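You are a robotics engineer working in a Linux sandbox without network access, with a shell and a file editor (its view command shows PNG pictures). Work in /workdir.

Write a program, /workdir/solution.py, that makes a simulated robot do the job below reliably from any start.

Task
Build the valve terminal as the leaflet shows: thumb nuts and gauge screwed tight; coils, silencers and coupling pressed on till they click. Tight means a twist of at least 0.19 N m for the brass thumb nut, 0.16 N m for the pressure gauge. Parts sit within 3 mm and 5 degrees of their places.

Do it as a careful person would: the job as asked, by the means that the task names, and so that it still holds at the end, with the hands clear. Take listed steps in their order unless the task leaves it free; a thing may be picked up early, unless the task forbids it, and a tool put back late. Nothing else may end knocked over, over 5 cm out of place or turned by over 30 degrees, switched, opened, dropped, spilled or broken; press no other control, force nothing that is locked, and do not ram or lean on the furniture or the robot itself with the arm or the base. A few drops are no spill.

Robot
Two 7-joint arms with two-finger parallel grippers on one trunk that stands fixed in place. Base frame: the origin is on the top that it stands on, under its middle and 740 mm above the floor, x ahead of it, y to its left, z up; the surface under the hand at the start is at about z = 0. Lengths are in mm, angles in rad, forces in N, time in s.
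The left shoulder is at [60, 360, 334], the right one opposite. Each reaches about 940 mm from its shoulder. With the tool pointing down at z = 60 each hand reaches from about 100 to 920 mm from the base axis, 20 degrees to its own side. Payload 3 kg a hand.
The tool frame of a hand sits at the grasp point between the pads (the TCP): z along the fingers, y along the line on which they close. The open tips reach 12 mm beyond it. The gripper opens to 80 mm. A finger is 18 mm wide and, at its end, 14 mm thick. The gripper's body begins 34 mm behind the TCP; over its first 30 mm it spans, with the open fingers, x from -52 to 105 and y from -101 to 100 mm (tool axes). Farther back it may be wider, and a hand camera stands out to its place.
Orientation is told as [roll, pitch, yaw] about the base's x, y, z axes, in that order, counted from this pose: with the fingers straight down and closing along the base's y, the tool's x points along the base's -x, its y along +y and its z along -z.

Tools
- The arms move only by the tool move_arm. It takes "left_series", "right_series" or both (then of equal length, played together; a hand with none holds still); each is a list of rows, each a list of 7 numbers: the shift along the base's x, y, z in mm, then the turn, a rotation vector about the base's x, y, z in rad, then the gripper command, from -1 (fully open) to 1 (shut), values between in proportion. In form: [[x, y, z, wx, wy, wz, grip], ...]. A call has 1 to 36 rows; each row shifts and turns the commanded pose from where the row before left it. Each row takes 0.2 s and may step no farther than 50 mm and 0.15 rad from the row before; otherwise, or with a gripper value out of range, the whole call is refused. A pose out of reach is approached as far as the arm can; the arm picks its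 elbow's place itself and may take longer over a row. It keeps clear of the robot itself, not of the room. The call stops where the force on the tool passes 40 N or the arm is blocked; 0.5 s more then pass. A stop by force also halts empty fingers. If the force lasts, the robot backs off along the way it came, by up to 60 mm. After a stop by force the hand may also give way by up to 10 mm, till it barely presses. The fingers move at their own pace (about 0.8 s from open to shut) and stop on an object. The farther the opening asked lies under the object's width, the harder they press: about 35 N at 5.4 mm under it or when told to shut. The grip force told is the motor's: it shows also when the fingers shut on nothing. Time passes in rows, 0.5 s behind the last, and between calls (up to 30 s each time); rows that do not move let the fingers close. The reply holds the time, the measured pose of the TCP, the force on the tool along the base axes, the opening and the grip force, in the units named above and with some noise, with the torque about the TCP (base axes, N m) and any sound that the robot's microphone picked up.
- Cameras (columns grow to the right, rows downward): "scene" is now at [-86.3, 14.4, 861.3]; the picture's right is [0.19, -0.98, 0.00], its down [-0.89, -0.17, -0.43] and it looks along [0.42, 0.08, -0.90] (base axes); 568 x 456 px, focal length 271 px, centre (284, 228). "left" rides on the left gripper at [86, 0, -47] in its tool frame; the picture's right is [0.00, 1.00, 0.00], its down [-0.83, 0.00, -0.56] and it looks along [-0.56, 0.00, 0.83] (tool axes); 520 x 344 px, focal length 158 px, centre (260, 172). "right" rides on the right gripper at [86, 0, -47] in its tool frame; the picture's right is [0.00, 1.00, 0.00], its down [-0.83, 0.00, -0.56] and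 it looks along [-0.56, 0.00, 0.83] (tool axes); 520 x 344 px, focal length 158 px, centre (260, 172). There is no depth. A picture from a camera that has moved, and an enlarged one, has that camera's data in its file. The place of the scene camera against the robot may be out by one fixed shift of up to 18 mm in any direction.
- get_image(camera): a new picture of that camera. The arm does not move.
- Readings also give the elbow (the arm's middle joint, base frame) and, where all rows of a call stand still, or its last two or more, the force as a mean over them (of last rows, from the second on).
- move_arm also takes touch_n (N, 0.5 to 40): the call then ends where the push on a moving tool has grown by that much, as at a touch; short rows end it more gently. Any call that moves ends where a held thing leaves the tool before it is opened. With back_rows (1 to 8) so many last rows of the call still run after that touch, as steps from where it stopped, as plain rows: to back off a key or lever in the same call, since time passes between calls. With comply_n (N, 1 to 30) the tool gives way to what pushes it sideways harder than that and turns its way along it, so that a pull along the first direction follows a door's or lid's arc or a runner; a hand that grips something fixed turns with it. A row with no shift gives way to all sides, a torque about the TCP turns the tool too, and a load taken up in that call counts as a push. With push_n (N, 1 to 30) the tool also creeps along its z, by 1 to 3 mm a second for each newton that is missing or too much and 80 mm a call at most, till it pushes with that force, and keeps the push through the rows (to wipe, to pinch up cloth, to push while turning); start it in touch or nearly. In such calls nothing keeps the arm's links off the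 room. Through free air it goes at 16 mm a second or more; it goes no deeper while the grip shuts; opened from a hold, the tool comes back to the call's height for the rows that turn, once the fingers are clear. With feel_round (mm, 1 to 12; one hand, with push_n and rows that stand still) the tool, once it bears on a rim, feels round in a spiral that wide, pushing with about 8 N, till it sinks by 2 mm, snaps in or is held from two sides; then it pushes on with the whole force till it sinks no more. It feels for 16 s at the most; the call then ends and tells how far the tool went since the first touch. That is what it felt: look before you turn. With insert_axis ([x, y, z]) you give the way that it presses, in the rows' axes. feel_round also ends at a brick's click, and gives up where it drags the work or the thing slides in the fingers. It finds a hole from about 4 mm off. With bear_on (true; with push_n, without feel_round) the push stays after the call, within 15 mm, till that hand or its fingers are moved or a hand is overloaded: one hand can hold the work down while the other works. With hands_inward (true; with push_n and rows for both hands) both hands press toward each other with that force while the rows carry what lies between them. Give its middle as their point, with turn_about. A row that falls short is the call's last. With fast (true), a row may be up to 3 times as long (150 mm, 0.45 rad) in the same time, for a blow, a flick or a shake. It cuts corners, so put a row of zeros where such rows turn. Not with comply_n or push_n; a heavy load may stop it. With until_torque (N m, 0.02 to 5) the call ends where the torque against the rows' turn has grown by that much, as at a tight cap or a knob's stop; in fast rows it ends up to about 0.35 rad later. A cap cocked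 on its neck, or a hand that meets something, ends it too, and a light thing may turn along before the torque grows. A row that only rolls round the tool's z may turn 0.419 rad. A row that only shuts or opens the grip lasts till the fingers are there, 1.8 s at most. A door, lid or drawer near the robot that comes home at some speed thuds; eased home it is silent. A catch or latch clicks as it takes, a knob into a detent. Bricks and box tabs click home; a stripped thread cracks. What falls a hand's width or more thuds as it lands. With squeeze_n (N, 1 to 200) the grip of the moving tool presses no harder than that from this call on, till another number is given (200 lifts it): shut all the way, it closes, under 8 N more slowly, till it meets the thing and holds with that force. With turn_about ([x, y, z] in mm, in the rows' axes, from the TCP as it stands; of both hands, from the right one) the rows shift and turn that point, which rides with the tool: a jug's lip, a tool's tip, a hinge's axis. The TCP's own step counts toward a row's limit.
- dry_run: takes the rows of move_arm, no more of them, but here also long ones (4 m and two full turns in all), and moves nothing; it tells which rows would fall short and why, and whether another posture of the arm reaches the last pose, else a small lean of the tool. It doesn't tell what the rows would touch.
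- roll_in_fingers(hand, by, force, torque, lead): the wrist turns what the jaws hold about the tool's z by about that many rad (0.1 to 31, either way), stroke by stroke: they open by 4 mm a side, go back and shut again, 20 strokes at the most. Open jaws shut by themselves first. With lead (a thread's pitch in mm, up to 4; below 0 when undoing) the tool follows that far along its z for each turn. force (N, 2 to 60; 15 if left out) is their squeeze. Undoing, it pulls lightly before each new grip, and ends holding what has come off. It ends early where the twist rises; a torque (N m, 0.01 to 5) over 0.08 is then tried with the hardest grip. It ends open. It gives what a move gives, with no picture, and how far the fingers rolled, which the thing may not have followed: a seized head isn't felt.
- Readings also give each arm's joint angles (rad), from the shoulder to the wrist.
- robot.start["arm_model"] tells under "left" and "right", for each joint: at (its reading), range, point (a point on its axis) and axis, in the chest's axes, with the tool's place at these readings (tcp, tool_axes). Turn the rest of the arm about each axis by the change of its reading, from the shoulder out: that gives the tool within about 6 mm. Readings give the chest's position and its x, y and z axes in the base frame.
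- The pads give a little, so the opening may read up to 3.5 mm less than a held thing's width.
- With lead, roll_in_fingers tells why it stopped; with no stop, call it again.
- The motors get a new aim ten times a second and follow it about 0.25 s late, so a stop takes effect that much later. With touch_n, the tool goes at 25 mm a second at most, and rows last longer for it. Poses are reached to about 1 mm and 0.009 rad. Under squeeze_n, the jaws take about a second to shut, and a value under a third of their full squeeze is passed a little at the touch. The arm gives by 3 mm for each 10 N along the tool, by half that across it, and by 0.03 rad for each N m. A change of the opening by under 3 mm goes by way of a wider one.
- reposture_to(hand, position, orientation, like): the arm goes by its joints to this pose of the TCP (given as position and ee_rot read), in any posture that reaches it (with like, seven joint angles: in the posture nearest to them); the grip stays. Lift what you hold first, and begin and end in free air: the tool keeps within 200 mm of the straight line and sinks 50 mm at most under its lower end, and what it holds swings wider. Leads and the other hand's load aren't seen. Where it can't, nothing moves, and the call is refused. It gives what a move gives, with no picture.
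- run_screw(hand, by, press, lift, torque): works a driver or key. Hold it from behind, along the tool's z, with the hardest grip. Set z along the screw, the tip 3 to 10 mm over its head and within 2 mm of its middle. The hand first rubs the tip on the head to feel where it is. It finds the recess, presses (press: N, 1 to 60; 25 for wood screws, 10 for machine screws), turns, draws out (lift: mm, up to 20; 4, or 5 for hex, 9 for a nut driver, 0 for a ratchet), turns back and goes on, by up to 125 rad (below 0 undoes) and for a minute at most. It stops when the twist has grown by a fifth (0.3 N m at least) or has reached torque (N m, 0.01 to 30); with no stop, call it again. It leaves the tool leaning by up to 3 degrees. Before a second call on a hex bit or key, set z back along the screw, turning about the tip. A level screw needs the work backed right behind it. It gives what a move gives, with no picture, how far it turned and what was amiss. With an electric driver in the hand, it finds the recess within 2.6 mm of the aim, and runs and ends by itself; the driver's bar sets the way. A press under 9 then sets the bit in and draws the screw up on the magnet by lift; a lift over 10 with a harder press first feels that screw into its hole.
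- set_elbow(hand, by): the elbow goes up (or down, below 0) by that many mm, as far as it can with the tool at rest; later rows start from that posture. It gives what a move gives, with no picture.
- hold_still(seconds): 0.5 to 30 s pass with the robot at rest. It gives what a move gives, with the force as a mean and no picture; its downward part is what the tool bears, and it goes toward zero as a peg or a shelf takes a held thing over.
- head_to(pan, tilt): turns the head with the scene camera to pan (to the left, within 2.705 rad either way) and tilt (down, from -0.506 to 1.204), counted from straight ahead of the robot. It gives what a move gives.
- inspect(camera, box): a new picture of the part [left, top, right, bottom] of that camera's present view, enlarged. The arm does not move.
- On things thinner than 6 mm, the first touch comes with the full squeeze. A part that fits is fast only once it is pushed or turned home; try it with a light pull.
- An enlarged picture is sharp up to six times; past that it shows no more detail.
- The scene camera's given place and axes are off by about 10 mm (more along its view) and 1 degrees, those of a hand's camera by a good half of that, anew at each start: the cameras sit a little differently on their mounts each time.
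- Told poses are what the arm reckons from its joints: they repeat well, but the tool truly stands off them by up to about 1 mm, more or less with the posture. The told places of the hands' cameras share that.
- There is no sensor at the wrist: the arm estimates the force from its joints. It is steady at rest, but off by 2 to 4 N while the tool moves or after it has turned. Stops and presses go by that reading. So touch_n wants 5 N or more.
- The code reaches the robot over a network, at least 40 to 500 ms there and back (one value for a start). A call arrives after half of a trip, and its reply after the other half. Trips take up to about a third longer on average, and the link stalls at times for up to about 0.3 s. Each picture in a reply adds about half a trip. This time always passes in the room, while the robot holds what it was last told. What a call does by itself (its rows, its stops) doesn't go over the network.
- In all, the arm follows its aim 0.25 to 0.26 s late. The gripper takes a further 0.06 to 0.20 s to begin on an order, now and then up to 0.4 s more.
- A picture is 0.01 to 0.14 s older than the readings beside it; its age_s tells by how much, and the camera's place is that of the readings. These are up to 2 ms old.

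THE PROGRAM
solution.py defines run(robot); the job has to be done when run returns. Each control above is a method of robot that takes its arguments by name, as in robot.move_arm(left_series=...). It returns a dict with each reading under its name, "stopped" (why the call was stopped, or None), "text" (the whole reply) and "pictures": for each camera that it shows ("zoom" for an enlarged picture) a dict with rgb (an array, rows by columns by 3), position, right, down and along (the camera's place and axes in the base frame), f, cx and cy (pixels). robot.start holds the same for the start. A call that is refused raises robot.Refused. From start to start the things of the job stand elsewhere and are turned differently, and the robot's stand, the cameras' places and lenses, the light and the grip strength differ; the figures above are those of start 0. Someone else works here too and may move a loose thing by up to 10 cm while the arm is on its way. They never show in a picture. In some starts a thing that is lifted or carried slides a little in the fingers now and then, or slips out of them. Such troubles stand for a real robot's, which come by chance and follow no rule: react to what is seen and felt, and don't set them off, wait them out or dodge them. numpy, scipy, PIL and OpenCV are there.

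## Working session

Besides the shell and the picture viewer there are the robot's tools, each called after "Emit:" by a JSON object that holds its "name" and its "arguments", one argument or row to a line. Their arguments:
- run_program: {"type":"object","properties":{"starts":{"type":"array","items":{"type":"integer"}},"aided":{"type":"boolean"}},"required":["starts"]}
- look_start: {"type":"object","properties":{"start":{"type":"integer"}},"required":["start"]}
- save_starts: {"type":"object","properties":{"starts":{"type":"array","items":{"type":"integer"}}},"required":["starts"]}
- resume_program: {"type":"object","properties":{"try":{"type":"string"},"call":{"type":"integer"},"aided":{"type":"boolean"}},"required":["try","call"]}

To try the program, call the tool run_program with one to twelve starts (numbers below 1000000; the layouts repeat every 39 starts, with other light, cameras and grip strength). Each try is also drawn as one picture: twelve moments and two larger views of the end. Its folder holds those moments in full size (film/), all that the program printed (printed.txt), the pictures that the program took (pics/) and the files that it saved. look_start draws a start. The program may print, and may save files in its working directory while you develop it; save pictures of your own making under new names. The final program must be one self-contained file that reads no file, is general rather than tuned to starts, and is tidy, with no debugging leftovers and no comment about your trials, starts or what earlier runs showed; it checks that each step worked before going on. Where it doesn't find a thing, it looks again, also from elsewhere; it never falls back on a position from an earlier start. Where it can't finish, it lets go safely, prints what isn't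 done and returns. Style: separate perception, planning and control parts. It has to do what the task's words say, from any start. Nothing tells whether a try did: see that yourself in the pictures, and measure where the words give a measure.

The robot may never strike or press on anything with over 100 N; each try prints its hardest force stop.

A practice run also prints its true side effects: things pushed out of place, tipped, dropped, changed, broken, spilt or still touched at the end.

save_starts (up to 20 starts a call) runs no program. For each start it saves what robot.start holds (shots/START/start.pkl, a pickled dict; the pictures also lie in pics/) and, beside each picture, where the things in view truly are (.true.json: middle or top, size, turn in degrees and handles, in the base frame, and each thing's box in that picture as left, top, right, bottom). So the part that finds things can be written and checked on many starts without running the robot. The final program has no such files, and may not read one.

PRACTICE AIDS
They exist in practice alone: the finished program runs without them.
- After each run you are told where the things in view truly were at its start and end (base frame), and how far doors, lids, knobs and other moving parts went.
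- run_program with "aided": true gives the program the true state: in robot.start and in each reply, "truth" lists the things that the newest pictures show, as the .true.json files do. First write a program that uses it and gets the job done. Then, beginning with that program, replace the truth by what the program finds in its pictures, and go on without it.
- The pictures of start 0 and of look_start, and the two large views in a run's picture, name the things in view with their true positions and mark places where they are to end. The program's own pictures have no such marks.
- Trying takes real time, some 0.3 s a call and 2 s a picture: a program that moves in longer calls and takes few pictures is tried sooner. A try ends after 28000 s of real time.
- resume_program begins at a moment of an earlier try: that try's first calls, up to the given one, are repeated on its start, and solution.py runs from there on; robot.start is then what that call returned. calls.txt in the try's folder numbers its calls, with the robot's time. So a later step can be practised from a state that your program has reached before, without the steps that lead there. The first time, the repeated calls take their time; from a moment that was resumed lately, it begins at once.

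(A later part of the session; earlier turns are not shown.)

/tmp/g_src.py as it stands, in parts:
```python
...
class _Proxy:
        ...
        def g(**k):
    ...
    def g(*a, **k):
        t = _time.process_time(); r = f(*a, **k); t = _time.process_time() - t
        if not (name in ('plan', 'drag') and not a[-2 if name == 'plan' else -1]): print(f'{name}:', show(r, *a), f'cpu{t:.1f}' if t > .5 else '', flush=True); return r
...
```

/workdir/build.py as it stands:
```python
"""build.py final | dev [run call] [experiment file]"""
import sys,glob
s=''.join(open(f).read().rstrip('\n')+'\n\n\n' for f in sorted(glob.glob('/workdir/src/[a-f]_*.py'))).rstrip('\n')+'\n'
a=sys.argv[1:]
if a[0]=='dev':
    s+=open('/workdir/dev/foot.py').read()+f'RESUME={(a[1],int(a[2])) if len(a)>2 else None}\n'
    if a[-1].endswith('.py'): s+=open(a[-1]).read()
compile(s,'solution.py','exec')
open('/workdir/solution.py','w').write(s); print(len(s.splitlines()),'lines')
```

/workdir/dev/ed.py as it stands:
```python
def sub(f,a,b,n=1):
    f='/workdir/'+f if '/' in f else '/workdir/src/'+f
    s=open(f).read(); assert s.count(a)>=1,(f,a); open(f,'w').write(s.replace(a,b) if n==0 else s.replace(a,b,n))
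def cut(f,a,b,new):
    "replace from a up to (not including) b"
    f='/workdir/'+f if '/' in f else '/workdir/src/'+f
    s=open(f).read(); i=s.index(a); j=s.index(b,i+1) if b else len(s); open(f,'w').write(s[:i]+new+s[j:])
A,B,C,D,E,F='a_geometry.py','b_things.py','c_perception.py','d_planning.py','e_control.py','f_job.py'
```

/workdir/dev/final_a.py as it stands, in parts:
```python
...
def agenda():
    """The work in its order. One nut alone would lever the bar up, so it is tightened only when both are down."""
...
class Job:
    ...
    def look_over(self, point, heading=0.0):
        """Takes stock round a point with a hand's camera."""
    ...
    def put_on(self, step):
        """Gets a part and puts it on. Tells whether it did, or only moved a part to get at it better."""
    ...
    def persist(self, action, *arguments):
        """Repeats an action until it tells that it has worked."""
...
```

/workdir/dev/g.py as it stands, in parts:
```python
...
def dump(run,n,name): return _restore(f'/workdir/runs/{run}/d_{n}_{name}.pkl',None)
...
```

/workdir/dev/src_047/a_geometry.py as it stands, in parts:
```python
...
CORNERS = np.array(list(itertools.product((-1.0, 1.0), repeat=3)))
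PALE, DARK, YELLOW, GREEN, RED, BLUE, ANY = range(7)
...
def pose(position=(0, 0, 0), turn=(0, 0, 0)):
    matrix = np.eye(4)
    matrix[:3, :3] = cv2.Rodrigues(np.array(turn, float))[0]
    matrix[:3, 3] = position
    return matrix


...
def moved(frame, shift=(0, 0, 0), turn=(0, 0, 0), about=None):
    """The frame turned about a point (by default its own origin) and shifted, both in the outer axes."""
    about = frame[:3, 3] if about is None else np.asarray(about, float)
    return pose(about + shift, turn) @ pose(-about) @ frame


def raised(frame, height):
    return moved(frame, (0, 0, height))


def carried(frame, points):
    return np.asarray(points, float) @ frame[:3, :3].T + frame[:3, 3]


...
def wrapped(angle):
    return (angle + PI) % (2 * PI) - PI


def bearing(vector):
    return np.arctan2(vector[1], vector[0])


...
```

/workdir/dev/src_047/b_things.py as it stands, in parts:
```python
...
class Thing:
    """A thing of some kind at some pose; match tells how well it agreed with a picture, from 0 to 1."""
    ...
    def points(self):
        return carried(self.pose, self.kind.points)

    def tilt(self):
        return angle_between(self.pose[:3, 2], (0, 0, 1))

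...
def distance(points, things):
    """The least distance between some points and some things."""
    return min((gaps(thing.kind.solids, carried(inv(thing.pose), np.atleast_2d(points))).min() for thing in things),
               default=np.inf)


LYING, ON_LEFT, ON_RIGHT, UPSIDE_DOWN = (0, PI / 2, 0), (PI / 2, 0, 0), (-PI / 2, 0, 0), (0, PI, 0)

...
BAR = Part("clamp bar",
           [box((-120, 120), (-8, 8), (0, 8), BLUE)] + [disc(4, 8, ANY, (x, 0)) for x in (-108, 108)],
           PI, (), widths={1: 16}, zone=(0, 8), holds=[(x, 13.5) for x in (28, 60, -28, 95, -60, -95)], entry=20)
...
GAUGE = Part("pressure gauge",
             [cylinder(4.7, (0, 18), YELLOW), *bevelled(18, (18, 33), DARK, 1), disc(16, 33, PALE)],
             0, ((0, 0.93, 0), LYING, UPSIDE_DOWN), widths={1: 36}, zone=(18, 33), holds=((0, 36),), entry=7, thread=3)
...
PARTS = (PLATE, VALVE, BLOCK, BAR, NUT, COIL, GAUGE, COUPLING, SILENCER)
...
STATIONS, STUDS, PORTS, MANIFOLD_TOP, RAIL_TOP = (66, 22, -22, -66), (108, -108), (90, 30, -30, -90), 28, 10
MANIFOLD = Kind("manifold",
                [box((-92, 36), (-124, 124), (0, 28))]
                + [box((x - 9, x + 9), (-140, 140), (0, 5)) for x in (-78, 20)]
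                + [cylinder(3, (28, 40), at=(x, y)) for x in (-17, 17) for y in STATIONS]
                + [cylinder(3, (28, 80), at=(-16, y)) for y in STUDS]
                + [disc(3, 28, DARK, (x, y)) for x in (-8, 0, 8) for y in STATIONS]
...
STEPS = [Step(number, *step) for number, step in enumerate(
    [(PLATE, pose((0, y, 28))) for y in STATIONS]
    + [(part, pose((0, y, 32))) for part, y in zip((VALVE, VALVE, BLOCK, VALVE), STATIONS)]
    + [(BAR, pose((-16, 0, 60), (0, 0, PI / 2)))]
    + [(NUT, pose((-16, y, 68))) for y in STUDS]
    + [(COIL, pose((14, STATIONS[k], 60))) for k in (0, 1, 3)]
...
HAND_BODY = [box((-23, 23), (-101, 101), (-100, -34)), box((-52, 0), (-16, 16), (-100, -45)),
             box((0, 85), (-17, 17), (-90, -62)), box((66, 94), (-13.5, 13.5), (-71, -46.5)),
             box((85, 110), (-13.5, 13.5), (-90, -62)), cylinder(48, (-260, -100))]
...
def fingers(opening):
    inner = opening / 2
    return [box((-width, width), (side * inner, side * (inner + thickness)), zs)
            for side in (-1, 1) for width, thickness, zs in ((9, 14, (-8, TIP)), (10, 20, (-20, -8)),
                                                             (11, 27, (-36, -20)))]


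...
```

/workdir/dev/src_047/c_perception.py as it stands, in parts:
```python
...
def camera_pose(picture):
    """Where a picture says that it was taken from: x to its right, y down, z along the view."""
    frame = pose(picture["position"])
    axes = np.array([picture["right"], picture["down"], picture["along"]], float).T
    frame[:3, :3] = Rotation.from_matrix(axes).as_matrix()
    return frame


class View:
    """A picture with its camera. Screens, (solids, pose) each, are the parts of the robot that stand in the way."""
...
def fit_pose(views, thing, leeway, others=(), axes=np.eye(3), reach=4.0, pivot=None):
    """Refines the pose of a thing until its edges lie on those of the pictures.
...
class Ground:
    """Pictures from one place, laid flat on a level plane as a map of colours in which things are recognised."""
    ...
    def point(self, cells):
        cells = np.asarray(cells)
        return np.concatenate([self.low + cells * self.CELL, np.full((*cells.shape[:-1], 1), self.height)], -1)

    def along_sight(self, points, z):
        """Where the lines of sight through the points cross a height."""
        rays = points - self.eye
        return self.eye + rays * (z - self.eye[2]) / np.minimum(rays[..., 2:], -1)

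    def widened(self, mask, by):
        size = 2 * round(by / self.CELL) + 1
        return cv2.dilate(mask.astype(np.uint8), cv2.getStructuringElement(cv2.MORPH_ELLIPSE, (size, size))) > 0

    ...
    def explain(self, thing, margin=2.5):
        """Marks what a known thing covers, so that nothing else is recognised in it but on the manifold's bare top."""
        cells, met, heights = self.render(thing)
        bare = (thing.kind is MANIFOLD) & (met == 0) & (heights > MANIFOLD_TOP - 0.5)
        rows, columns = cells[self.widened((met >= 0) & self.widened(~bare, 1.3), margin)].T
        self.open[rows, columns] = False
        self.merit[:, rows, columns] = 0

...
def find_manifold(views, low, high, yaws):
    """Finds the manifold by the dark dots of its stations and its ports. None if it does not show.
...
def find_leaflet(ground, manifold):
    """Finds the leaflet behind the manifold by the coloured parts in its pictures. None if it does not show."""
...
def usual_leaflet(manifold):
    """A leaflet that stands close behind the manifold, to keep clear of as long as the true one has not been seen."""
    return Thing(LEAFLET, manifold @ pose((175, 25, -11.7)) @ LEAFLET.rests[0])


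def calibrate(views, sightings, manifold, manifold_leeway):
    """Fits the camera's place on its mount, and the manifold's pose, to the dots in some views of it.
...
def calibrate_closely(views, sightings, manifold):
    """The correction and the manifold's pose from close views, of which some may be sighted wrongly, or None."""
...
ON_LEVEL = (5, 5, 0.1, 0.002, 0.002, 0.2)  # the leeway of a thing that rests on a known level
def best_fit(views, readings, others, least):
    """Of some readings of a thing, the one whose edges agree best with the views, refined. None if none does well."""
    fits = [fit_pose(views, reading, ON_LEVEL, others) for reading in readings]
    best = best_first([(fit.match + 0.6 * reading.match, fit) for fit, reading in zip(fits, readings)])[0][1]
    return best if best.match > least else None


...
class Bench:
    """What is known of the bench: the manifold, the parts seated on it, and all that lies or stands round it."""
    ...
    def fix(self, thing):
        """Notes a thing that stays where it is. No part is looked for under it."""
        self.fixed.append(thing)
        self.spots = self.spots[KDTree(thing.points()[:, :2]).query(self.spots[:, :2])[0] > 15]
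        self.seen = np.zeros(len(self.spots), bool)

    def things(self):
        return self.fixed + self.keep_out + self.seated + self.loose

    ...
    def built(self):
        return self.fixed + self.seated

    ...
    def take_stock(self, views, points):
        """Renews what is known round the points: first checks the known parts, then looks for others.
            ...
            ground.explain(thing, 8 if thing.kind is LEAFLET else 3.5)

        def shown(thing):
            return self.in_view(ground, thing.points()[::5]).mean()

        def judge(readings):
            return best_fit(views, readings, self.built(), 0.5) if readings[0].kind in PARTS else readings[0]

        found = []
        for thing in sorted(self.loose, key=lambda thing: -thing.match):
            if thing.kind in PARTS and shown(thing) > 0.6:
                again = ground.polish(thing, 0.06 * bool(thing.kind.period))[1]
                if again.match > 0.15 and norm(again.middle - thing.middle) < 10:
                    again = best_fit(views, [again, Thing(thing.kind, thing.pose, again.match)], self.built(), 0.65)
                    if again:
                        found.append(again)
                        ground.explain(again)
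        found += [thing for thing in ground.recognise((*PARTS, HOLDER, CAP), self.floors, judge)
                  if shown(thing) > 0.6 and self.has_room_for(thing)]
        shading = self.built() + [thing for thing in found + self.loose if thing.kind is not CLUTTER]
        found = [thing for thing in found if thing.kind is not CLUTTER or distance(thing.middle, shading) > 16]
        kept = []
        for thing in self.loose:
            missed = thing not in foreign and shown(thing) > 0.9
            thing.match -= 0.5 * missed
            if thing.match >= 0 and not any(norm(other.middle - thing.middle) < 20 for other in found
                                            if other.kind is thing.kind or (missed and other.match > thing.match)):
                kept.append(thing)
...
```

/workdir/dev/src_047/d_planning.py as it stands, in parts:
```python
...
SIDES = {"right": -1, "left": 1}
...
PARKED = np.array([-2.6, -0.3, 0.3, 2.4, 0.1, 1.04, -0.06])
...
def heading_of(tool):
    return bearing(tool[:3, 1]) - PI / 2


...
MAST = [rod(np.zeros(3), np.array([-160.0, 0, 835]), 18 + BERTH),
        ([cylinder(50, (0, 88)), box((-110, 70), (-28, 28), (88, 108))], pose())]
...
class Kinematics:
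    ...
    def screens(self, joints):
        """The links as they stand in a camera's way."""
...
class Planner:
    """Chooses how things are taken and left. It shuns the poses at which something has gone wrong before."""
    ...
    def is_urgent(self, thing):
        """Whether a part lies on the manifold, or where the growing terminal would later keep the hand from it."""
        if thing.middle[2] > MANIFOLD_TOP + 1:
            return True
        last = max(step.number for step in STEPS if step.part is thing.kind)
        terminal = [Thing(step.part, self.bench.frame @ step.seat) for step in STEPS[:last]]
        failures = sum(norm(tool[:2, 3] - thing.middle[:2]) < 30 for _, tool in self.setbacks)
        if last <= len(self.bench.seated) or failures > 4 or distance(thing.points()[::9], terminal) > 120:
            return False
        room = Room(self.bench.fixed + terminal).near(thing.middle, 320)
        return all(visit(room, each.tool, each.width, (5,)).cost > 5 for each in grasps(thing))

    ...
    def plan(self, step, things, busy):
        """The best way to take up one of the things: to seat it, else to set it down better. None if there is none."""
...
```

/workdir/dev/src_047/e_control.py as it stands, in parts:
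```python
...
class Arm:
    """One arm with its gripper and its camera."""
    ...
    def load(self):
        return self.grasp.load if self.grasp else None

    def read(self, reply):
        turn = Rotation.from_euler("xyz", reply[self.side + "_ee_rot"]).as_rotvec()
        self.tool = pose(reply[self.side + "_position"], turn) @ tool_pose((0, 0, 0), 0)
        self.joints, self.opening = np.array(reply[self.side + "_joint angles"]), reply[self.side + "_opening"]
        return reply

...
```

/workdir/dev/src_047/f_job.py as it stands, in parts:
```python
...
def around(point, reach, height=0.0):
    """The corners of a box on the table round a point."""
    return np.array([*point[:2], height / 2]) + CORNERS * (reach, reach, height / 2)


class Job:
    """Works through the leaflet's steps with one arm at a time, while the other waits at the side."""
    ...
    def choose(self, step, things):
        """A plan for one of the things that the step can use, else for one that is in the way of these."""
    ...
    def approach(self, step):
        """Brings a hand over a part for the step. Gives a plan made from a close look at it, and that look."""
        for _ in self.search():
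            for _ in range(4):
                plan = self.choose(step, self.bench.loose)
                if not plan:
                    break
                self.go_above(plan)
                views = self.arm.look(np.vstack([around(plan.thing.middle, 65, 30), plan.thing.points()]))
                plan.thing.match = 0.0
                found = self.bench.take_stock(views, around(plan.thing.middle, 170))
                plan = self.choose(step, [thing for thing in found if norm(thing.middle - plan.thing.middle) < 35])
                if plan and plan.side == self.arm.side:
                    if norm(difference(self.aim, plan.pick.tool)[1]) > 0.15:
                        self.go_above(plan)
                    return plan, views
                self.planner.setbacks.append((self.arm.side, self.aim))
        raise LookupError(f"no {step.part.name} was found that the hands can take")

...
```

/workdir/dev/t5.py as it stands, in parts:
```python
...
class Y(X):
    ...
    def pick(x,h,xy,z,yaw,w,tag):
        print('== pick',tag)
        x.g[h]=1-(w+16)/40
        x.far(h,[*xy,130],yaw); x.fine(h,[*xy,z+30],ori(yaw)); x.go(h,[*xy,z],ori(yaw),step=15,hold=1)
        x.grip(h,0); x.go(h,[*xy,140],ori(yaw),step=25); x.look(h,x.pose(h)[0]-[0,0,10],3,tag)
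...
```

```bash
cd /workdir && cmp solution.py dev/final_a.py && echo same; cp -r src dev/src_047; python - <<'E'
import glob,cv2,numpy as np
d='/workdir/runs/047_start35/pics/'
ims=[cv2.resize(cv2.imread(glob.glob(d+n+'_*.png')[0]),(568,380)) for n in ('089','308','310','402','407','724')]
cv2.imwrite('/workdir/dev/g35b.png',np.vstack([np.hstack(ims[:3]),np.hstack(ims[3:])]))
E
sed -n 322,413p src/c_perception.py; sed -n 22,57p src/e_control.py; ls runs/047_start35/pics/*.png | sed 's/.*\///' | awk -F_ '$1>380 && $1<430' | tr '\n' ' '
```

```text
same
def find_manifold(views, low, high, yaws):
    """Finds the manifold by the dark dots of its stations and its ports. None if it does not show.

    A camera that is off in height makes it look larger or smaller; it is then told as nearer or farther.
    """
    ground = Ground(views, low, high, MANIFOLD_TOP)
    darker = cv2.GaussianBlur(ground.brightness, (0, 0), 5.0) - cv2.GaussianBlur(ground.brightness, (0, 0), 1.6)
    coloured = cv2.GaussianBlur(ground.shares[YELLOW:].sum(0), (0, 0), 4.0)
    dots, busy = np.clip(darker / 0.15, -1, 1) * ground.shown - 3 * coloured, ramp(np.abs(darker), 0.02, 0.15)
    spots = np.array([solid.middle for solid in MANIFOLD.solids if solid.colour != PALE])
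    best = Thing(MANIFOLD, pose(), 0.0)
    steps = int(25 / (ground.eye[2] - MANIFOLD_TOP) / 0.025)
    for yaw, scale in itertools.product(yaws, 1 + 0.025 * np.arange(-steps, steps + 1)):
        total = np.zeros(ground.shape, np.float32)
        for layer, places in ((dots, spots), (-busy, spots + (0, 20, 0))):
            for row, column in carried(spin(yaw), places)[:, :2] * scale / ground.CELL:
                total += np.roll(layer, (-round(row), -round(column)), (0, 1))
        if total.max() / len(spots) > best.match:
            middle = ground.point(np.unravel_index(total.argmax(), ground.shape))
            middle = ground.eye + (middle - ground.eye) / scale - (0, 0, MANIFOLD_TOP)
            best = Thing(MANIFOLD, pose(middle, (0, 0, yaw)), total.max() / len(spots))
    return best if best.match > 0.35 else None


def find_leaflet(ground, manifold):
    """Finds the leaflet behind the manifold by the coloured parts in its pictures. None if it does not show."""
    tries = []
    for seed in ground.seeds(BLUE):
        spot = ground.along_sight(ground.point(seed.cell), 48)
        if carried(inv(manifold), spot)[0] > 140 and seed.area > 200:
            for yaw in (-0.08, 0, 0.08):
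                turn = spin(bearing(manifold[:3, 0]) + yaw)
                frame = pose((*spot[:2], 0)) @ turn @ pose((-25, 100, 0)) @ raised(LEAFLET.rests[0], -11.7)
                tries.append(ground.score(Thing(LEAFLET, frame), seed))
    thing = ground.polish(best_first(tries)[0][1], 0.04)[1] if tries else None
    return thing if thing and thing.match > 0.35 else None


def usual_leaflet(manifold):
    """A leaflet that stands close behind the manifold, to keep clear of as long as the true one has not been seen."""
    return Thing(LEAFLET, manifold @ pose((175, 25, -11.7)) @ LEAFLET.rests[0])


def calibrate(views, sightings, manifold, manifold_leeway):
    """Fits the camera's place on its mount, and the manifold's pose, to the dots in some views of it.

    It starts from rough sightings, (view, pose) each. Gives the correction to the told pose of the camera, the
    manifold's pose, and in how many views' worth of dots the edges then agree with the pictures.
    """
    leeway = np.array([10, 10, 10, 0.015, 0.015, 0.015, manifold_leeway, manifold_leeway, manifold_leeway / 200])
    dots = np.array([solid.middle for solid in MANIFOLD.solids if solid.colour == DARK])

    def unpack(values):
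        return pose(values[:3], values[3:6]), moved(manifold, (*values[6:8], 0), (0, 0, values[8]))

    def misses(values, matches):
        correction, frame = unpack(values)
        return np.concatenate([np.sum(normals * carried(inv(view.told @ correction) @ frame, points), 1) / grain
                               for view, points, normals, grain in matches] + [values / leeway / 2])

    def rough_match(view, sighting):
        sights = carried(inv(view.told) @ sighting, dots)
        return view, np.tile(dots, (2, 1)), np.vstack([unit(np.cross(sights, way)) for way in np.eye(3)[:2]]), 4.0

    def edge_match(view, frame, reach):
        edges = find_edges(view, MANIFOLD, frame, reach)
        keep = edges.weights == 1
        return view, edges.points[keep], edges.normals[keep] @ view.pose[:3, :3], edges.grain

    values, matches = np.zeros(9), [rough_match(*each) for each in sightings]
    for reach in (3.0, 2.0, 1.0, 1.0):
        values = least_squares(misses, values, x_scale=leeway, loss="soft_l1", args=(matches,)).x
        correction, frame = unpack(values)
        for view in views:
            view.pose = view.told @ correction
        matches = [edge_match(view, frame, reach) for view in views]
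    agreeing = np.sum(np.abs(misses(values, matches)[:-9]) < 1)
    return correction, frame, agreeing / (14 * len(dots))


def calibrate_closely(views, sightings, manifold):
    """The correction and the manifold's pose from close views, of which some may be sighted wrongly, or None."""
    tries = [(2.2, None)]
    for count in range(len(sightings), 1, -1):
        for some in itertools.combinations(sightings, count):
            if tries[-1][0] < max(0.85 * len(views), 2.5):
                *result, agreeing = calibrate(views, some, manifold, 30)
                tries.append((agreeing, result))
    return best_first(tries)[0][1]


ON_LEVEL = (5, 5, 0.1, 0.002, 0.002, 0.2)  # the leeway of a thing that rests on a known level
    def views(self, told, points, zoom, screens):
        """Pictures, enlarged about so many times or more, that together show the points."""
        local = carried(inv(told @ self.correction), points)
        pixels = np.clip(self.centre + self.focal * local[:, :2] / np.maximum(local[:, 2:], 1), 0, self.size)
        low, span = pixels.min(0), np.ptp(pixels, axis=0)
        counts = np.maximum(np.ceil(span * zoom / self.size), 1).astype(int)
        half = self.size * np.clip(np.max((span / counts + 4) / self.size), 1 / 6, 1) / 2
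        views = []
        for index in np.ndindex(*counts):
            middle = np.clip(low + (np.array(index) + 0.5) * span / counts, half, self.size - half)
            reply = self.robot.inspect(camera=self.name, box=[round(x) for x in (*(middle - half), *(middle + half))])
            views.append(View(reply["pictures"]["zoom"], self.correction, screens))
        return views


class Arm:
    """One arm with its gripper and its camera."""

    NOTCH = np.array([1, 1, 1, 0.0087, 0.0087, 0.0087])  # the finest shifts and turns that the arm makes

    def __init__(self, robot, side):
        self.robot, self.side, self.links, self.camera = robot, side, Kinematics(side), Camera(robot, side)
        self.read(robot.start)
        self.mount = inv(self.tool) @ camera_pose(robot.start["pictures"][side])
        self.aim, self.asked, self.grasp = self.tool, 80.0, None

    @property
    def load(self):
        return self.grasp.load if self.grasp else None

    def read(self, reply):
        turn = Rotation.from_euler("xyz", reply[self.side + "_ee_rot"]).as_rotvec()
        self.tool = pose(reply[self.side + "_position"], turn) @ tool_pose((0, 0, 0), 0)
        self.joints, self.opening = np.array(reply[self.side + "_joint angles"]), reply[self.side + "_opening"]
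        return reply

390_zoom.png 392_zoom.png 402_zoom.png 407_zoom.png 
```

View /workdir/dev/g35b.png

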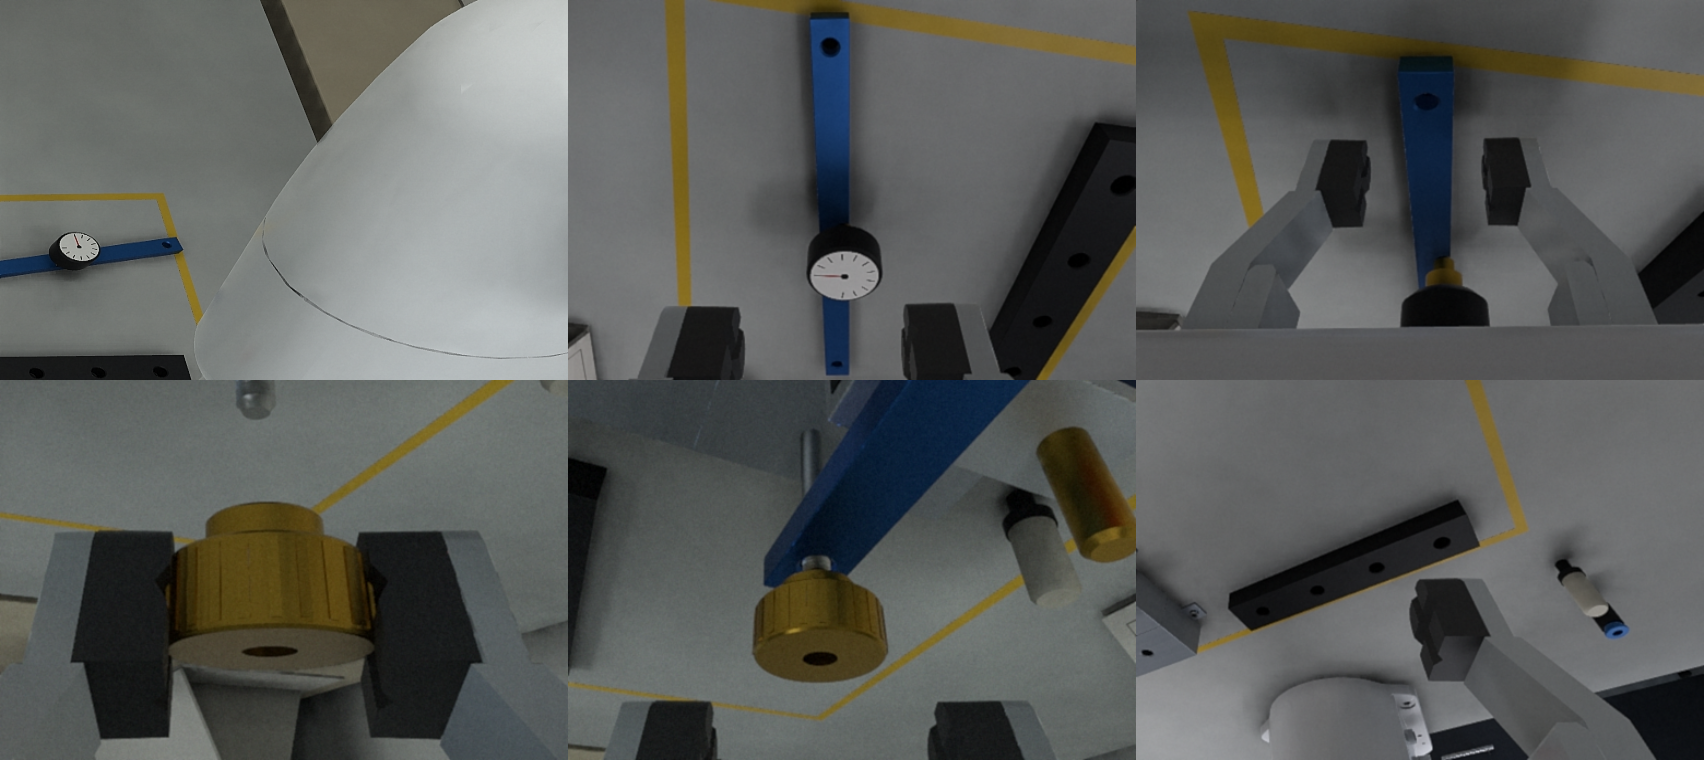

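```bash
cd /workdir && cat > dev/t96.py <<'E'
import glob,cv2,json,pickle,os,sys,time
exec(''.join(open(f).read()+'\n' for f in sorted(glob.glob('/workdir/src/[a-f]_*.py'))))
np.set_printoptions(precision=2,suppress=True)
d='/workdir/runs/047_start35/pics/'
def pic(n):
    f=glob.glob(d+n+'*.png')[0]; j=json.load(open(f[:-3]+'json')); j['rgb']=cv2.imread(f)[...,::-1]; return j
def D(t): return 'None' if t is None else f'{t.kind.name.split()[-1]}({t.pose[0,3]:.1f},{t.pose[1,3]:.1f},{t.pose[2,3]:.1f} t{np.degrees(t.tilt()):.0f} m{t.match:.2f})'
def T(T): return f'[{T[0,3]:.1f},{T[1,3]:.1f},{T[2,3]:.1f} h{np.degrees(wrapped(heading_of(T))):.0f} l{-np.degrees(np.arctan2(T[2,0],-T[2,2])):.0f}]'
class R: start=pickle.load(open('/workdir/shots/35/start.pkl','rb'))
arms={s:Arm(R,s) for s in SIDES}
def hview(n,side,corr,opening=80):
    p=pic(n); tool=camera_pose(p)@inv(arms[side].mount)
    return View(p,corr,[(fingers(opening)+HAND_BODY[:1],tool)])
scr=MAST+[e for a in arms.values() for e in a.links.screens(PARKED)]
if not os.path.exists('/workdir/dev/c35.pkl'):
    region=np.array([350,0,0])+CORNERS*(270,700,0)
    sv=[View(pic(f'{k:03d}'),np.eye(4),scr) for k in range(18,24)]
    m=find_manifold(sv,region.min(0),region.max(0),0.03*np.arange(-3,4)); rough=raised(m.pose,-m.pose[2,3])
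    frames,corr={}, {}
    for side,ns in (('right',('032','035','039','043','046')),('left',('060','063','067','071','074'))):
        man=next(iter(frames.values()),rough); top=carried(man,MANIFOLD.solids[0].middle+CORNERS*(80,125,14))
        vs=[hview(n,side,np.eye(4)) for n in ns]; ss=[]
        for v in vs:
            s=find_manifold([v],top.min(0)-30,top.max(0)+30,bearing(man[:3,0])+0.03*np.arange(-1,2))
            if s: ss.append((v,s.pose))
        corr[side],frames[side]=calibrate_closely(vs,ss,man)
    corr['scene']=calibrate(sv,[(sv[0],m.pose)],frames['right'],0.01)[0]
    pickle.dump((frames,corr),open('/workdir/dev/c35.pkl','wb'))
frames,corr=pickle.load(open('/workdir/dev/c35.pkl','rb'))
b=Bench(frames); job=Job(R); job.bench=b; job.planner=Planner(b)
sv=[View(pic(f'{k:03d}'),corr['scene'],scr) for k in range(85,91)]
behind=around(carried(b.frame,(280,0,0)),280)
b.fix(find_leaflet(Ground(sv,behind.min(0),behind.max(0)),b.frame) or usual_leaflet(b.frame))
print(*map(D,b.take_stock(sv,b.spots)))
print('urgent',[D(t) for t in b.loose if t.kind in PARTS and job.planner.is_urgent(t)])
def P(p): print('plan',p and (p.side,round(p.cost,1),D(p.thing),T(p.pick.tool),p.pick.opening))
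P(job.choose(STEPS[0],b.loose))
keep=[Thing(t.kind,t.pose,t.match) for t in b.loose]
for name,drop in (('both known',()),('gauge unknown',(GAUGE,)),('bar unknown',(BAR,)),('both unknown',(GAUGE,BAR))):
    b.loose=[Thing(t.kind,t.pose,t.match) for t in keep if t.kind not in drop]
    f=b.take_stock([hview('308','right',corr['right'],34)],around(np.array([399,-481,0]),170))
    print(name,':',*map(D,f),'| urgent',[D(t) for t in b.loose if t.kind in PARTS and job.planner.is_urgent(t)])
E
time python dev/t96.py
```

```text
plate(280.6,-1.9,10.0 t0 m0.88) plate(283.7,40.0,10.0 t0 m0.89) plate(281.9,168.7,10.0 t0 m0.92) plate(273.6,97.5,10.0 t0 m0.90) block(128.9,-67.6,-0.0 t0 m0.99) nut(446.8,-227.0,0.0 t0 m0.97) nut(209.6,-344.5,0.0 t0 m0.98) coil(500.8,-106.6,-0.0 t0 m0.76) coil(420.7,60.9,-0.0 t0 m0.69) coil(405.7,-40.4,-0.0 t0 m0.69) valve(530.0,160.2,-0.0 t0 m0.77) valve(472.4,-27.9,-0.0 t0 m0.74) valve(214.5,-253.4,0.0 t0 m0.89) bar(399.7,-482.3,-0.0 t0 m0.80) cap(426.7,309.7,0.0 t0 m0.79) cap(353.8,310.2,0.0 t0 m0.80) cap(279.8,310.7,0.0 t0 m0.81) holder(271.5,-471.2,0.0 t0 m1.01) silencer(436.3,-326.9,-0.0 t0 m0.87)
urgent []
plan ('left', np.float64(2.3), 'plate(280.6,-1.9,10.0 t0 m0.88)', '[280.6,-1.9,19.5 h-90 l0]', np.float64(74.0))
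both known : bar(399.6,-481.5,-0.0 t0 m0.67) | urgent []
gauge unknown : bar(399.6,-481.5,-0.0 t0 m0.67) | urgent []
bar unknown : gauge(395.1,-484.8,0.0 t0 m0.76) thing(410.9,-548.0,0.0 t0 m0.00) thing(386.6,-403.8,0.0 t0 m0.00) | urgent []
both unknown : gauge(395.1,-484.8,0.0 t0 m0.76) thing(410.9,-548.0,0.0 t0 m0.00) thing(386.6,-403.8,0.0 t0 m0.00) | urgent []
real	0m12.957s
user	0m13.329s
sys	0m0.363s
```

```bash
cd /workdir/dev && cat > e97.py <<'E'
from ed import *
sub(B,'''LYING, ON_LEFT,''','''def rides(thing, things):
    """Whether a part has its middle over a bar that lies on the table among the things."""
    bars = [other for other in things if other.kind is BAR]
    return thing.kind in PARTS and thing.kind is not BAR and distance((*thing.middle[:2], BAR.middle[2]), bars) < 1.5


LYING, ON_LEFT,''')
sub(C,'''        """Marks what a known thing covers, so that nothing else is recognised in it but on the manifold's bare top."""
''','''        """Marks what a known thing covers, so that nothing else is recognised in it but on the manifold's bare top,
        and where something wider than its holes hides the top of a loose bar."""
''')
sub(C,'''        rows, columns = cells[self.widened((met >= 0) & self.widened(~bare, 1.3), margin)].T
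''','''        covered = self.widened((met >= 0) & self.widened(~bare, 1.3), margin)
        if thing.kind is BAR and thing.middle[2] < MANIFOLD_TOP:
            odd = (self.shown & (self.shares[BLUE] < 0.5))[cells[..., 0], cells[..., 1]]
            top = (met >= 0) & (heights > BAR.size[2] - 0.5)
            covered &= ~(odd & self.widened(~self.widened(~(odd & top), 5.5), 14))
        rows, columns = cells[covered].T
''')
sub(C,'''        found = []
        for thing in sorted(self.loose''','''        def onto_bar(thing):
            middle = ground.along_sight(thing.middle, thing.middle[2] - thing.points()[:, 2].min() + BAR.size[2])
            return fit_pose(views, Thing(thing.kind, moved(thing.pose, middle - thing.middle)), ON_LEVEL, self.built())

        found = []
        for thing in sorted(self.loose''')
sub(C,'''        shading = self.built() +''','''        found = [onto_bar(thing) if rides(thing, found + self.loose) else thing for thing in found]
        shading = self.built() +''')
sub(D,'''        """Whether a part lies on the manifold, or where the growing terminal would later keep the hand from it."""
        if thing.middle[2] > MANIFOLD_TOP + 1:
''','''        """Whether a part is on the manifold or a loose bar, or where the growing terminal would keep the hand off."""
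        if thing.middle[2] > MANIFOLD_TOP + 1 or rides(thing, self.bench.loose):
''')
sub(F,'''                plan = self.choose(step, [thing for thing in found if norm(thing.middle - plan.thing.middle) < 35])
''','''                plan = self.choose(step, [thing for thing in found
                                          if norm(thing.middle - plan.thing.middle) < 35 or rides(thing, [plan.thing])])
''')
E
python e97.py && cd .. && time python dev/t96.py; ls runs/04[3-6]*/d_*_stock.pkl | wc -l; ls -d runs/04[2-6]* | tr '\n' ' '
```

```text
plate(280.6,-1.9,10.0 t0 m0.88) plate(283.7,40.0,10.0 t0 m0.89) plate(281.9,168.7,10.0 t0 m0.92) plate(273.6,97.5,10.0 t0 m0.90) block(128.9,-67.6,-0.0 t0 m0.99) nut(446.8,-227.0,0.0 t0 m0.97) nut(209.6,-344.5,0.0 t0 m0.98) coil(500.8,-106.6,-0.0 t0 m0.76) coil(420.7,60.9,-0.0 t0 m0.69) coil(405.7,-40.4,-0.0 t0 m0.69) valve(530.0,160.2,-0.0 t0 m0.77) valve(472.4,-27.9,-0.0 t0 m0.74) valve(214.5,-253.4,0.0 t0 m0.89) bar(399.7,-482.3,-0.0 t0 m0.80) cap(426.7,309.7,0.0 t0 m0.79) cap(353.8,310.2,0.0 t0 m0.80) cap(279.8,310.7,0.0 t0 m0.81) holder(271.5,-471.2,0.0 t0 m1.01) gauge(396.7,-493.4,8.0 t0 m0.74) silencer(436.3,-326.9,-0.0 t0 m0.87)
urgent ['gauge(396.7,-493.4,8.0 t0 m0.74)']
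plan ('right', np.float64(12.0), 'gauge(396.7,-493.4,8.0 t0 m0.74)', '[396.7,-493.4,44.0 h-30 l0]', np.float64(54.0))
both known : bar(399.6,-481.5,-0.0 t0 m0.67) gauge(396.4,-492.2,8.0 t0 m0.82) | urgent ['gauge(396.4,-492.2,8.0 t0 m0.82)']
gauge unknown : bar(399.6,-481.5,-0.0 t0 m0.67) | urgent []
bar unknown : gauge(396.4,-492.2,8.0 t0 m0.82) bar(397.4,-468.1,-0.0 t0 m0.54) | urgent ['gauge(396.4,-492.2,8.0 t0 m0.82)']
both unknown : gauge(395.1,-484.8,0.0 t0 m0.76) thing(410.9,-548.0,0.0 t0 m0.00) thing(386.6,-403.8,0.0 t0 m0.00) | urgent []
656
runs/042_start118 runs/042_start119 runs/042_start123 runs/042_start131 runs/042_start172 runs/042_start175 runs/042_start20 runs/042_start201 runs/042_start21 runs/042_start22 runs/042_start23 runs/042_start252 runs/043_start160 runs/043_start211 runs/043_start24 runs/043_start25 runs/043_start26 runs/043_start27 runs/043_start28 runs/043_start54 runs/044_start0 runs/044_start1 runs/044_start2 runs/044_start3 runs/044_start5 runs/044_start7 runs/045_start121 runs/045_start160 runs/045_start27 runs/045_start45 runs/045_start66 runs/045_start83 runs/045_start91 runs/045_start93 runs/046_start103 runs/046_start121 runs/046_start126 runs/046_start132 runs/046_start133 runs/046_start27 runs/046_start99 real	0m17.294s
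user	0m17.865s
sys	0m0.324s
```

```bash
cd /workdir && cat > dev/t97.py <<'E'
s=open('/workdir/dev/t96.py').read()
exec(s[:s.index('keep=[')])
b.loose=[t for t in b.loose if t.kind is not GAUGE]
_r=Ground.recognise
def r(g,*a):
    im=np.dstack([g.open*255,g.shares[DARK]*255,g.shares[BLUE]*255]).astype(np.uint8)
    cv2.imwrite('/workdir/dev/o35.png',cv2.resize(im,None,fx=3,fy=3,interpolation=0))
    return _r(g,*a)
Ground.recognise=r
_rd=Ground.readings
def rd(g,seed,*a):
    x=_rd(g,seed,*a); print(seed.colour,g.point(seed.cell),seed.area,*map(D,x)); return x
Ground.readings=rd
print(*map(D,b.take_stock([hview('308','right',corr['right'],34)],around(np.array([399,-481,0]),170))))
E
python dev/t97.py | tail -8
```

```text
plate(280.6,-1.9,10.0 t0 m0.88) plate(283.7,40.0,10.0 t0 m0.89) plate(281.9,168.7,10.0 t0 m0.92) plate(273.6,97.5,10.0 t0 m0.90) block(128.9,-67.6,-0.0 t0 m0.99) nut(446.8,-227.0,0.0 t0 m0.97) nut(209.6,-344.5,0.0 t0 m0.98) coil(500.8,-106.6,-0.0 t0 m0.76) coil(420.7,60.9,-0.0 t0 m0.69) coil(405.7,-40.4,-0.0 t0 m0.69) valve(530.0,160.2,-0.0 t0 m0.77) valve(472.4,-27.9,-0.0 t0 m0.74) valve(214.5,-253.4,0.0 t0 m0.89) bar(399.7,-482.3,-0.0 t0 m0.80) cap(426.7,309.7,0.0 t0 m0.79) cap(353.8,310.2,0.0 t0 m0.80) cap(279.8,310.7,0.0 t0 m0.81) holder(271.5,-471.2,0.0 t0 m1.01) gauge(396.7,-493.4,8.0 t0 m0.74) silencer(436.3,-326.9,-0.0 t0 m0.87)
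urgent ['gauge(396.7,-493.4,8.0 t0 m0.74)']
plan ('right', np.float64(12.0), 'gauge(396.7,-493.4,8.0 t0 m0.74)', '[396.7,-493.4,44.0 h-30 l0]', np.float64(54.0))
1 [ 393.16 -474.76    0.  ] 570 gauge(394.8,-484.7,0.0 t0 m0.77)
1 [ 415.99 -505.29    0.  ] 42
bar(399.6,-481.5,-0.0 t0 m0.67)
```

View /workdir/dev/o35.png

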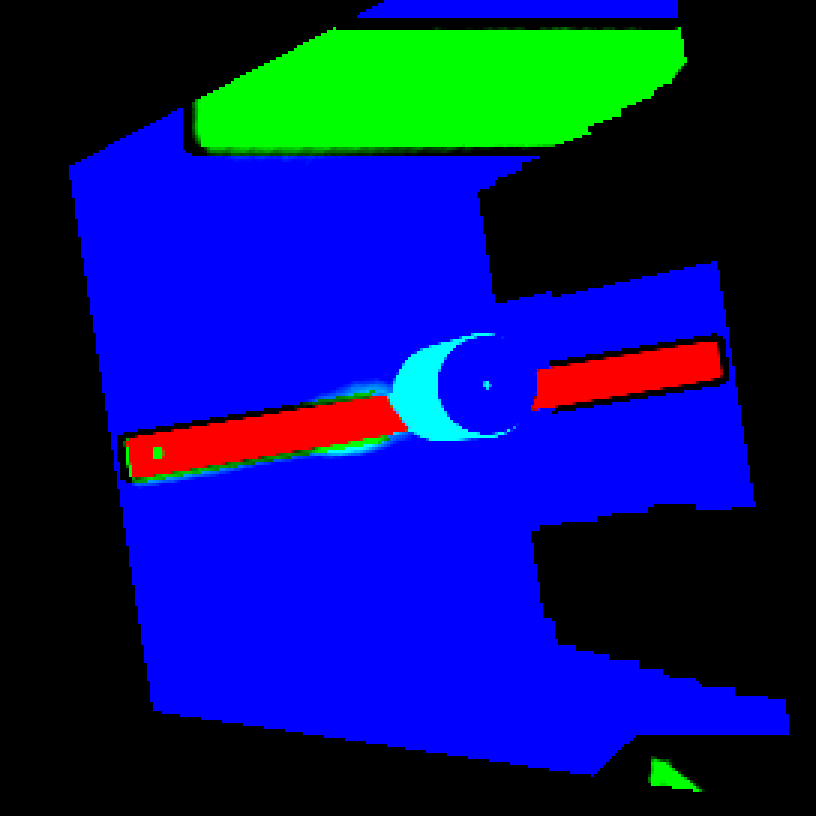

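```bash
cd /workdir/dev && cat > e98.py <<'E'
from ed import *
cut(C,'''        def judge(readings):''','''        found = []
        for thing in sorted(self.loose''','''        def stacked(thing):
            """A part that seems to stand in a bar stands on it, and so a little nearer to the eye."""
            if not rides(thing, found + self.loose):
                return thing
            middle = ground.along_sight(thing.middle, thing.middle[2] - thing.points()[:, 2].min() + BAR.size[2])
            return Thing(thing.kind, moved(thing.pose, middle - thing.middle), thing.match)

        def judge(readings):
            readings = list(map(stacked, readings))
            return best_fit(views, readings, self.built(), 0.5) if readings[0].kind in PARTS else readings[0]

''')
sub(C,'''        found = [onto_bar(thing) if rides(thing, found + self.loose) else thing for thing in found]
''','''        found = list(map(stacked, found))
''')
E
python e98.py && cd .. && python dev/t96.py | tail -6
cat > dev/t98.py <<'E'
import glob,pickle,sys,time
def load(src):
    g={'__name__':'m'}; exec(''.join(open(f).read()+'\n' for f in sorted(glob.glob(src+'/[a-f]_*.py'))),g); return g
G=[load('/workdir/dev/src_047'),load('/workdir/src')]
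def rest(g,p):
    class U(pickle.Unpickler):
        def persistent_load(s,n): return g.get(n)
        def find_class(s,m,n): return g[n] if n in g and not m.startswith(('numpy','scipy')) else super().find_class(m,n)
    return U(open(p,'rb')).load()
def D(t): return f'{t.kind.name.split()[-1]}({t.pose[0,3]:.0f},{t.pose[1,3]:.0f},{abs(t.pose[2,3]):.0f} m{t.match:.2f})'
t0=time.time(); n=0; done=set()
for p in sorted(glob.glob('/workdir/runs/04[2-6]*/d_*_stock.pkl'),reverse=True):
    if time.time()-t0>210: break
    run=p.split('/')[-2]; lay=int(run.split('start')[1])%39
    try: b,v,pts=rest(G[1],p)
    except Exception as e: continue
    bars=[t for t in b.loose if t.kind.name=='clamp bar']
    first=len(pts)>8
    if not bars or (lay,first) in done or not (first or abs(pts.mean(0)[:2]-bars[0].middle[:2]).max()<20): continue
    done.add((lay,first)); out=[]
    for g in G:
        b,v,pts=rest(g,p)
        if first: b.loose=[]
        out.append(set(map(D,b.take_stock(v,pts))))
    n+=1
    if out[0]!=out[1]: print(run,first,'old',out[0]-out[1],'new',out[1]-out[0],flush=True)
print(n,sorted(done))
E
python dev/t98.py
```

```text
urgent ['gauge(396.7,-493.4,8.0 t0 m0.74)']
plan ('right', np.float64(12.0), 'gauge(396.7,-493.4,8.0 t0 m0.74)', '[396.7,-493.4,44.0 h-30 l0]', np.float64(54.0))
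both known : bar(399.6,-481.5,-0.0 t0 m0.67) gauge(396.4,-492.2,8.0 t0 m0.84) | urgent ['gauge(396.4,-492.2,8.0 t0 m0.84)']
gauge unknown : bar(399.6,-481.5,-0.0 t0 m0.67) gauge(396.4,-492.2,8.0 t0 m0.82) | urgent ['gauge(396.4,-492.2,8.0 t0 m0.82)']
bar unknown : gauge(396.4,-492.2,8.0 t0 m0.84) bar(397.4,-468.1,-0.0 t0 m0.54) | urgent ['gauge(396.4,-492.2,8.0 t0 m0.84)']
both unknown : gauge(395.1,-484.8,0.0 t0 m0.76) thing(410.9,-548.0,0.0 t0 m0.00) thing(386.6,-403.8,0.0 t0 m0.00) | urgent []
26 [(4, False), (4, True), (5, False), (5, True), (6, False), (6, True), (9, False), (9, True), (13, False), (13, True), (15, False), (15, True), (16, False), (16, True), (18, True), (21, False), (21, True), (24, False), (24, True), (25, False), (25, True), (26, False), (26, True), (27, False), (28, False), (28, True)]
```

```bash
cd /workdir && cat > dev/x13.py <<'E'

def experiment(robot):
    job = Job(robot)
    job.agenda = job.agenda[:1]
    job.persist(job.prepare)
    job.put_on(STEPS[0])
    job.look_over(job.last_seen)
    job.look_over(next(t for t in job.bench.loose if t.kind is BAR).middle)
E
python build.py final && python dev/lint.py && cp solution.py dev/final_b.py && diff dev/final_a.py dev/final_b.py; python build.py dev dev/x13.py
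```

```text
2345 lines
unused: []
dups []
long []
['        print(f"trying again: {mishap}")', '            print(f"giving up: {trouble}")', '        print(f"not done: {work} the {step.part.name}")']
244a245,250
> def rides(thing, things):
>     """Whether a part has its middle over a bar that lies on the table among the things."""
>     bars = [other for other in things if other.kind is BAR]
>     return thing.kind in PARTS and thing.kind is not BAR and distance((*thing.middle[:2], BAR.middle[2]), bars) < 1.5
> 
> 
558c564,565
<         """Marks what a known thing covers, so that nothing else is recognised in it but on the manifold's bare top."""
---
>         """Marks what a known thing covers, so that nothing else is recognised in it but on the manifold's bare top,
>         and where something wider than its holes hides the top of a loose bar."""
561c568,573
<         rows, columns = cells[self.widened((met >= 0) & self.widened(~bare, 1.3), margin)].T
---
>         covered = self.widened((met >= 0) & self.widened(~bare, 1.3), margin)
>         if thing.kind is BAR and thing.middle[2] < MANIFOLD_TOP:
>             odd = (self.shown & (self.shares[BLUE] < 0.5))[cells[..., 0], cells[..., 1]]
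>             top = (met >= 0) & (heights > BAR.size[2] - 0.5)
>             covered &= ~(odd & self.widened(~self.widened(~(odd & top), 5.5), 14))
>         rows, columns = cells[covered].T
854a867,873
>         def stacked(thing):
>             """A part that seems to stand in a bar stands on it, and so a little nearer to the eye."""
>             if not rides(thing, found + self.loose):
>                 return thing
>             middle = ground.along_sight(thing.middle, thing.middle[2] - thing.points()[:, 2].min() + BAR.size[2])
>             return Thing(thing.kind, moved(thing.pose, middle - thing.middle), thing.match)
> 
855a875
>             readings = list(map(stacked, readings))
868a889
>         found = list(map(stacked, found))
1535,1536c1556,1557
<         """Whether a part lies on the manifold, or where the growing terminal would later keep the hand from it."""
<         if thing.middle[2] > MANIFOLD_TOP + 1:
---
>         """Whether a part is on the manifold or a loose bar, or where the growing terminal would keep the hand off."""
>         if thing.middle[2] > MANIFOLD_TOP + 1 or rides(thing, self.bench.loose):
2056c2077,2078
<                 plan = self.choose(step, [thing for thing in found if norm(thing.middle - plan.thing.middle) < 35])
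---
>                 plan = self.choose(step, [thing for thing in found
>                                           if norm(thing.middle - plan.thing.middle) < 35 or rides(thing, [plan.thing])])
2452 lines
```

Emit:
{"name": "run_program", "arguments": {
  "starts": [35],
  "aided": true
}}

```text
start 35: the program ran to its end; ended at 174 s after 102 calls; force stops 0; side effects: none; picture: runs/049_start35/film.png
truly, at the start (base frame, mm): seal plate middle [280.0, -2.0, 12.0], turned -90.0 degrees; solenoid valve middle [214.0, -254.0, 26.0], turned 22.0 degrees; seal plate middle [283.0, 40.0, 12.0], turned -96.0 degrees; solenoid valve middle [474.0, -27.0, 26.0], turned -130.0 degrees; seal plate middle [273.0, 98.0, 12.0], turned -92.0 degrees; blanking block middle [127.0, -69.0, 14.0], turned -7.0 degrees; seal plate middle [281.0, 170.0, 12.0], turned -81.0 degrees; solenoid valve middle [533.0, 163.0, 26.0], turned 177.0 degrees; clamp bar middle [399.0, -481.0, 4.0], turned -81.0 degrees; brass thumb nut middle [447.0, -227.0, 8.0], turned -147.0 degrees; brass thumb nut middle [208.0, -345.0, 8.0], turned 76.0 degrees; valve coil middle [406.0, -40.0, 14.0], turned 2.0 degrees; valve coil middle [422.0, 62.0, 14.0], turned -91.0 degrees; valve coil middle [502.0, -106.0, 14.0], turned -36.0 degrees; pressure gauge middle [395.0, -492.0, 25.0], turned 140.0 degrees; silencer middle [436.0, -326.0, 23.0], turned -116.0 degrees
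truly, at the end (base frame, mm): seal plate middle [280.0, -2.0, 12.0], turned -90.0 degrees; solenoid valve middle [214.0, -254.0, 26.0], turned 22.0 degrees; seal plate middle [283.0, 40.0, 12.0], turned -96.0 degrees; solenoid valve middle [474.0, -27.0, 26.0], turned -130.0 degrees; seal plate middle [273.0, 98.0, 12.0], turned -92.0 degrees; blanking block middle [127.0, -69.0, 14.0], turned -7.0 degrees; seal plate middle [281.0, 170.0, 12.0], turned -81.0 degrees; solenoid valve middle [533.0, 163.0, 26.0], turned 177.0 degrees; clamp bar middle [399.0, -481.0, 4.0], turned -81.0 degrees; brass thumb nut middle [447.0, -227.0, 8.0], turned -147.0 degrees; brass thumb nut middle [208.0, -345.0, 8.0], turned 76.0 degrees; valve coil middle [406.0, -40.0, 14.0], turned 2.0 degrees; valve coil middle [422.0, 62.0, 14.0], turned -91.0 degrees; valve coil middle [502.0, -106.0, 14.0], turned -36.0 degrees; pressure gauge middle [517.0, -469.0, 17.0], turned 170.0 degrees; silencer middle [436.0, -326.0, 23.0], turned -116.0 degrees
```

```bash
cd /workdir && cp dev/final_b.py solution.py; grep -v '^  #' runs/048_start35/out.txt | cut -c1-900 | tail -14; cat dev/t93.py
```

```text
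import glob,cv2,numpy as np,sys
ims=[]
for d in sorted(glob.glob(f'/workdir/runs/{sys.argv[1]}_*')):
    f=sorted(glob.glob(d+'/pics/*.png'),key=lambda p:int(p.split('/')[-1].split('_')[0]))[-1]
    im=cv2.resize(cv2.imread(f),(520,344)); cv2.putText(im,d.split('start')[-1]+' '+f.split('/')[-1],(3,18),0,.6,(0,0,255),2); ims.append(im)
while len(ims)%3: ims.append(ims[0]*0)
cv2.imwrite('/workdir/dev/last.png',np.vstack([np.hstack(ims[i:i+3]) for i in range(0,len(ims),3)]))grep: runs/048_start35/out.txt: No such file or directory
```

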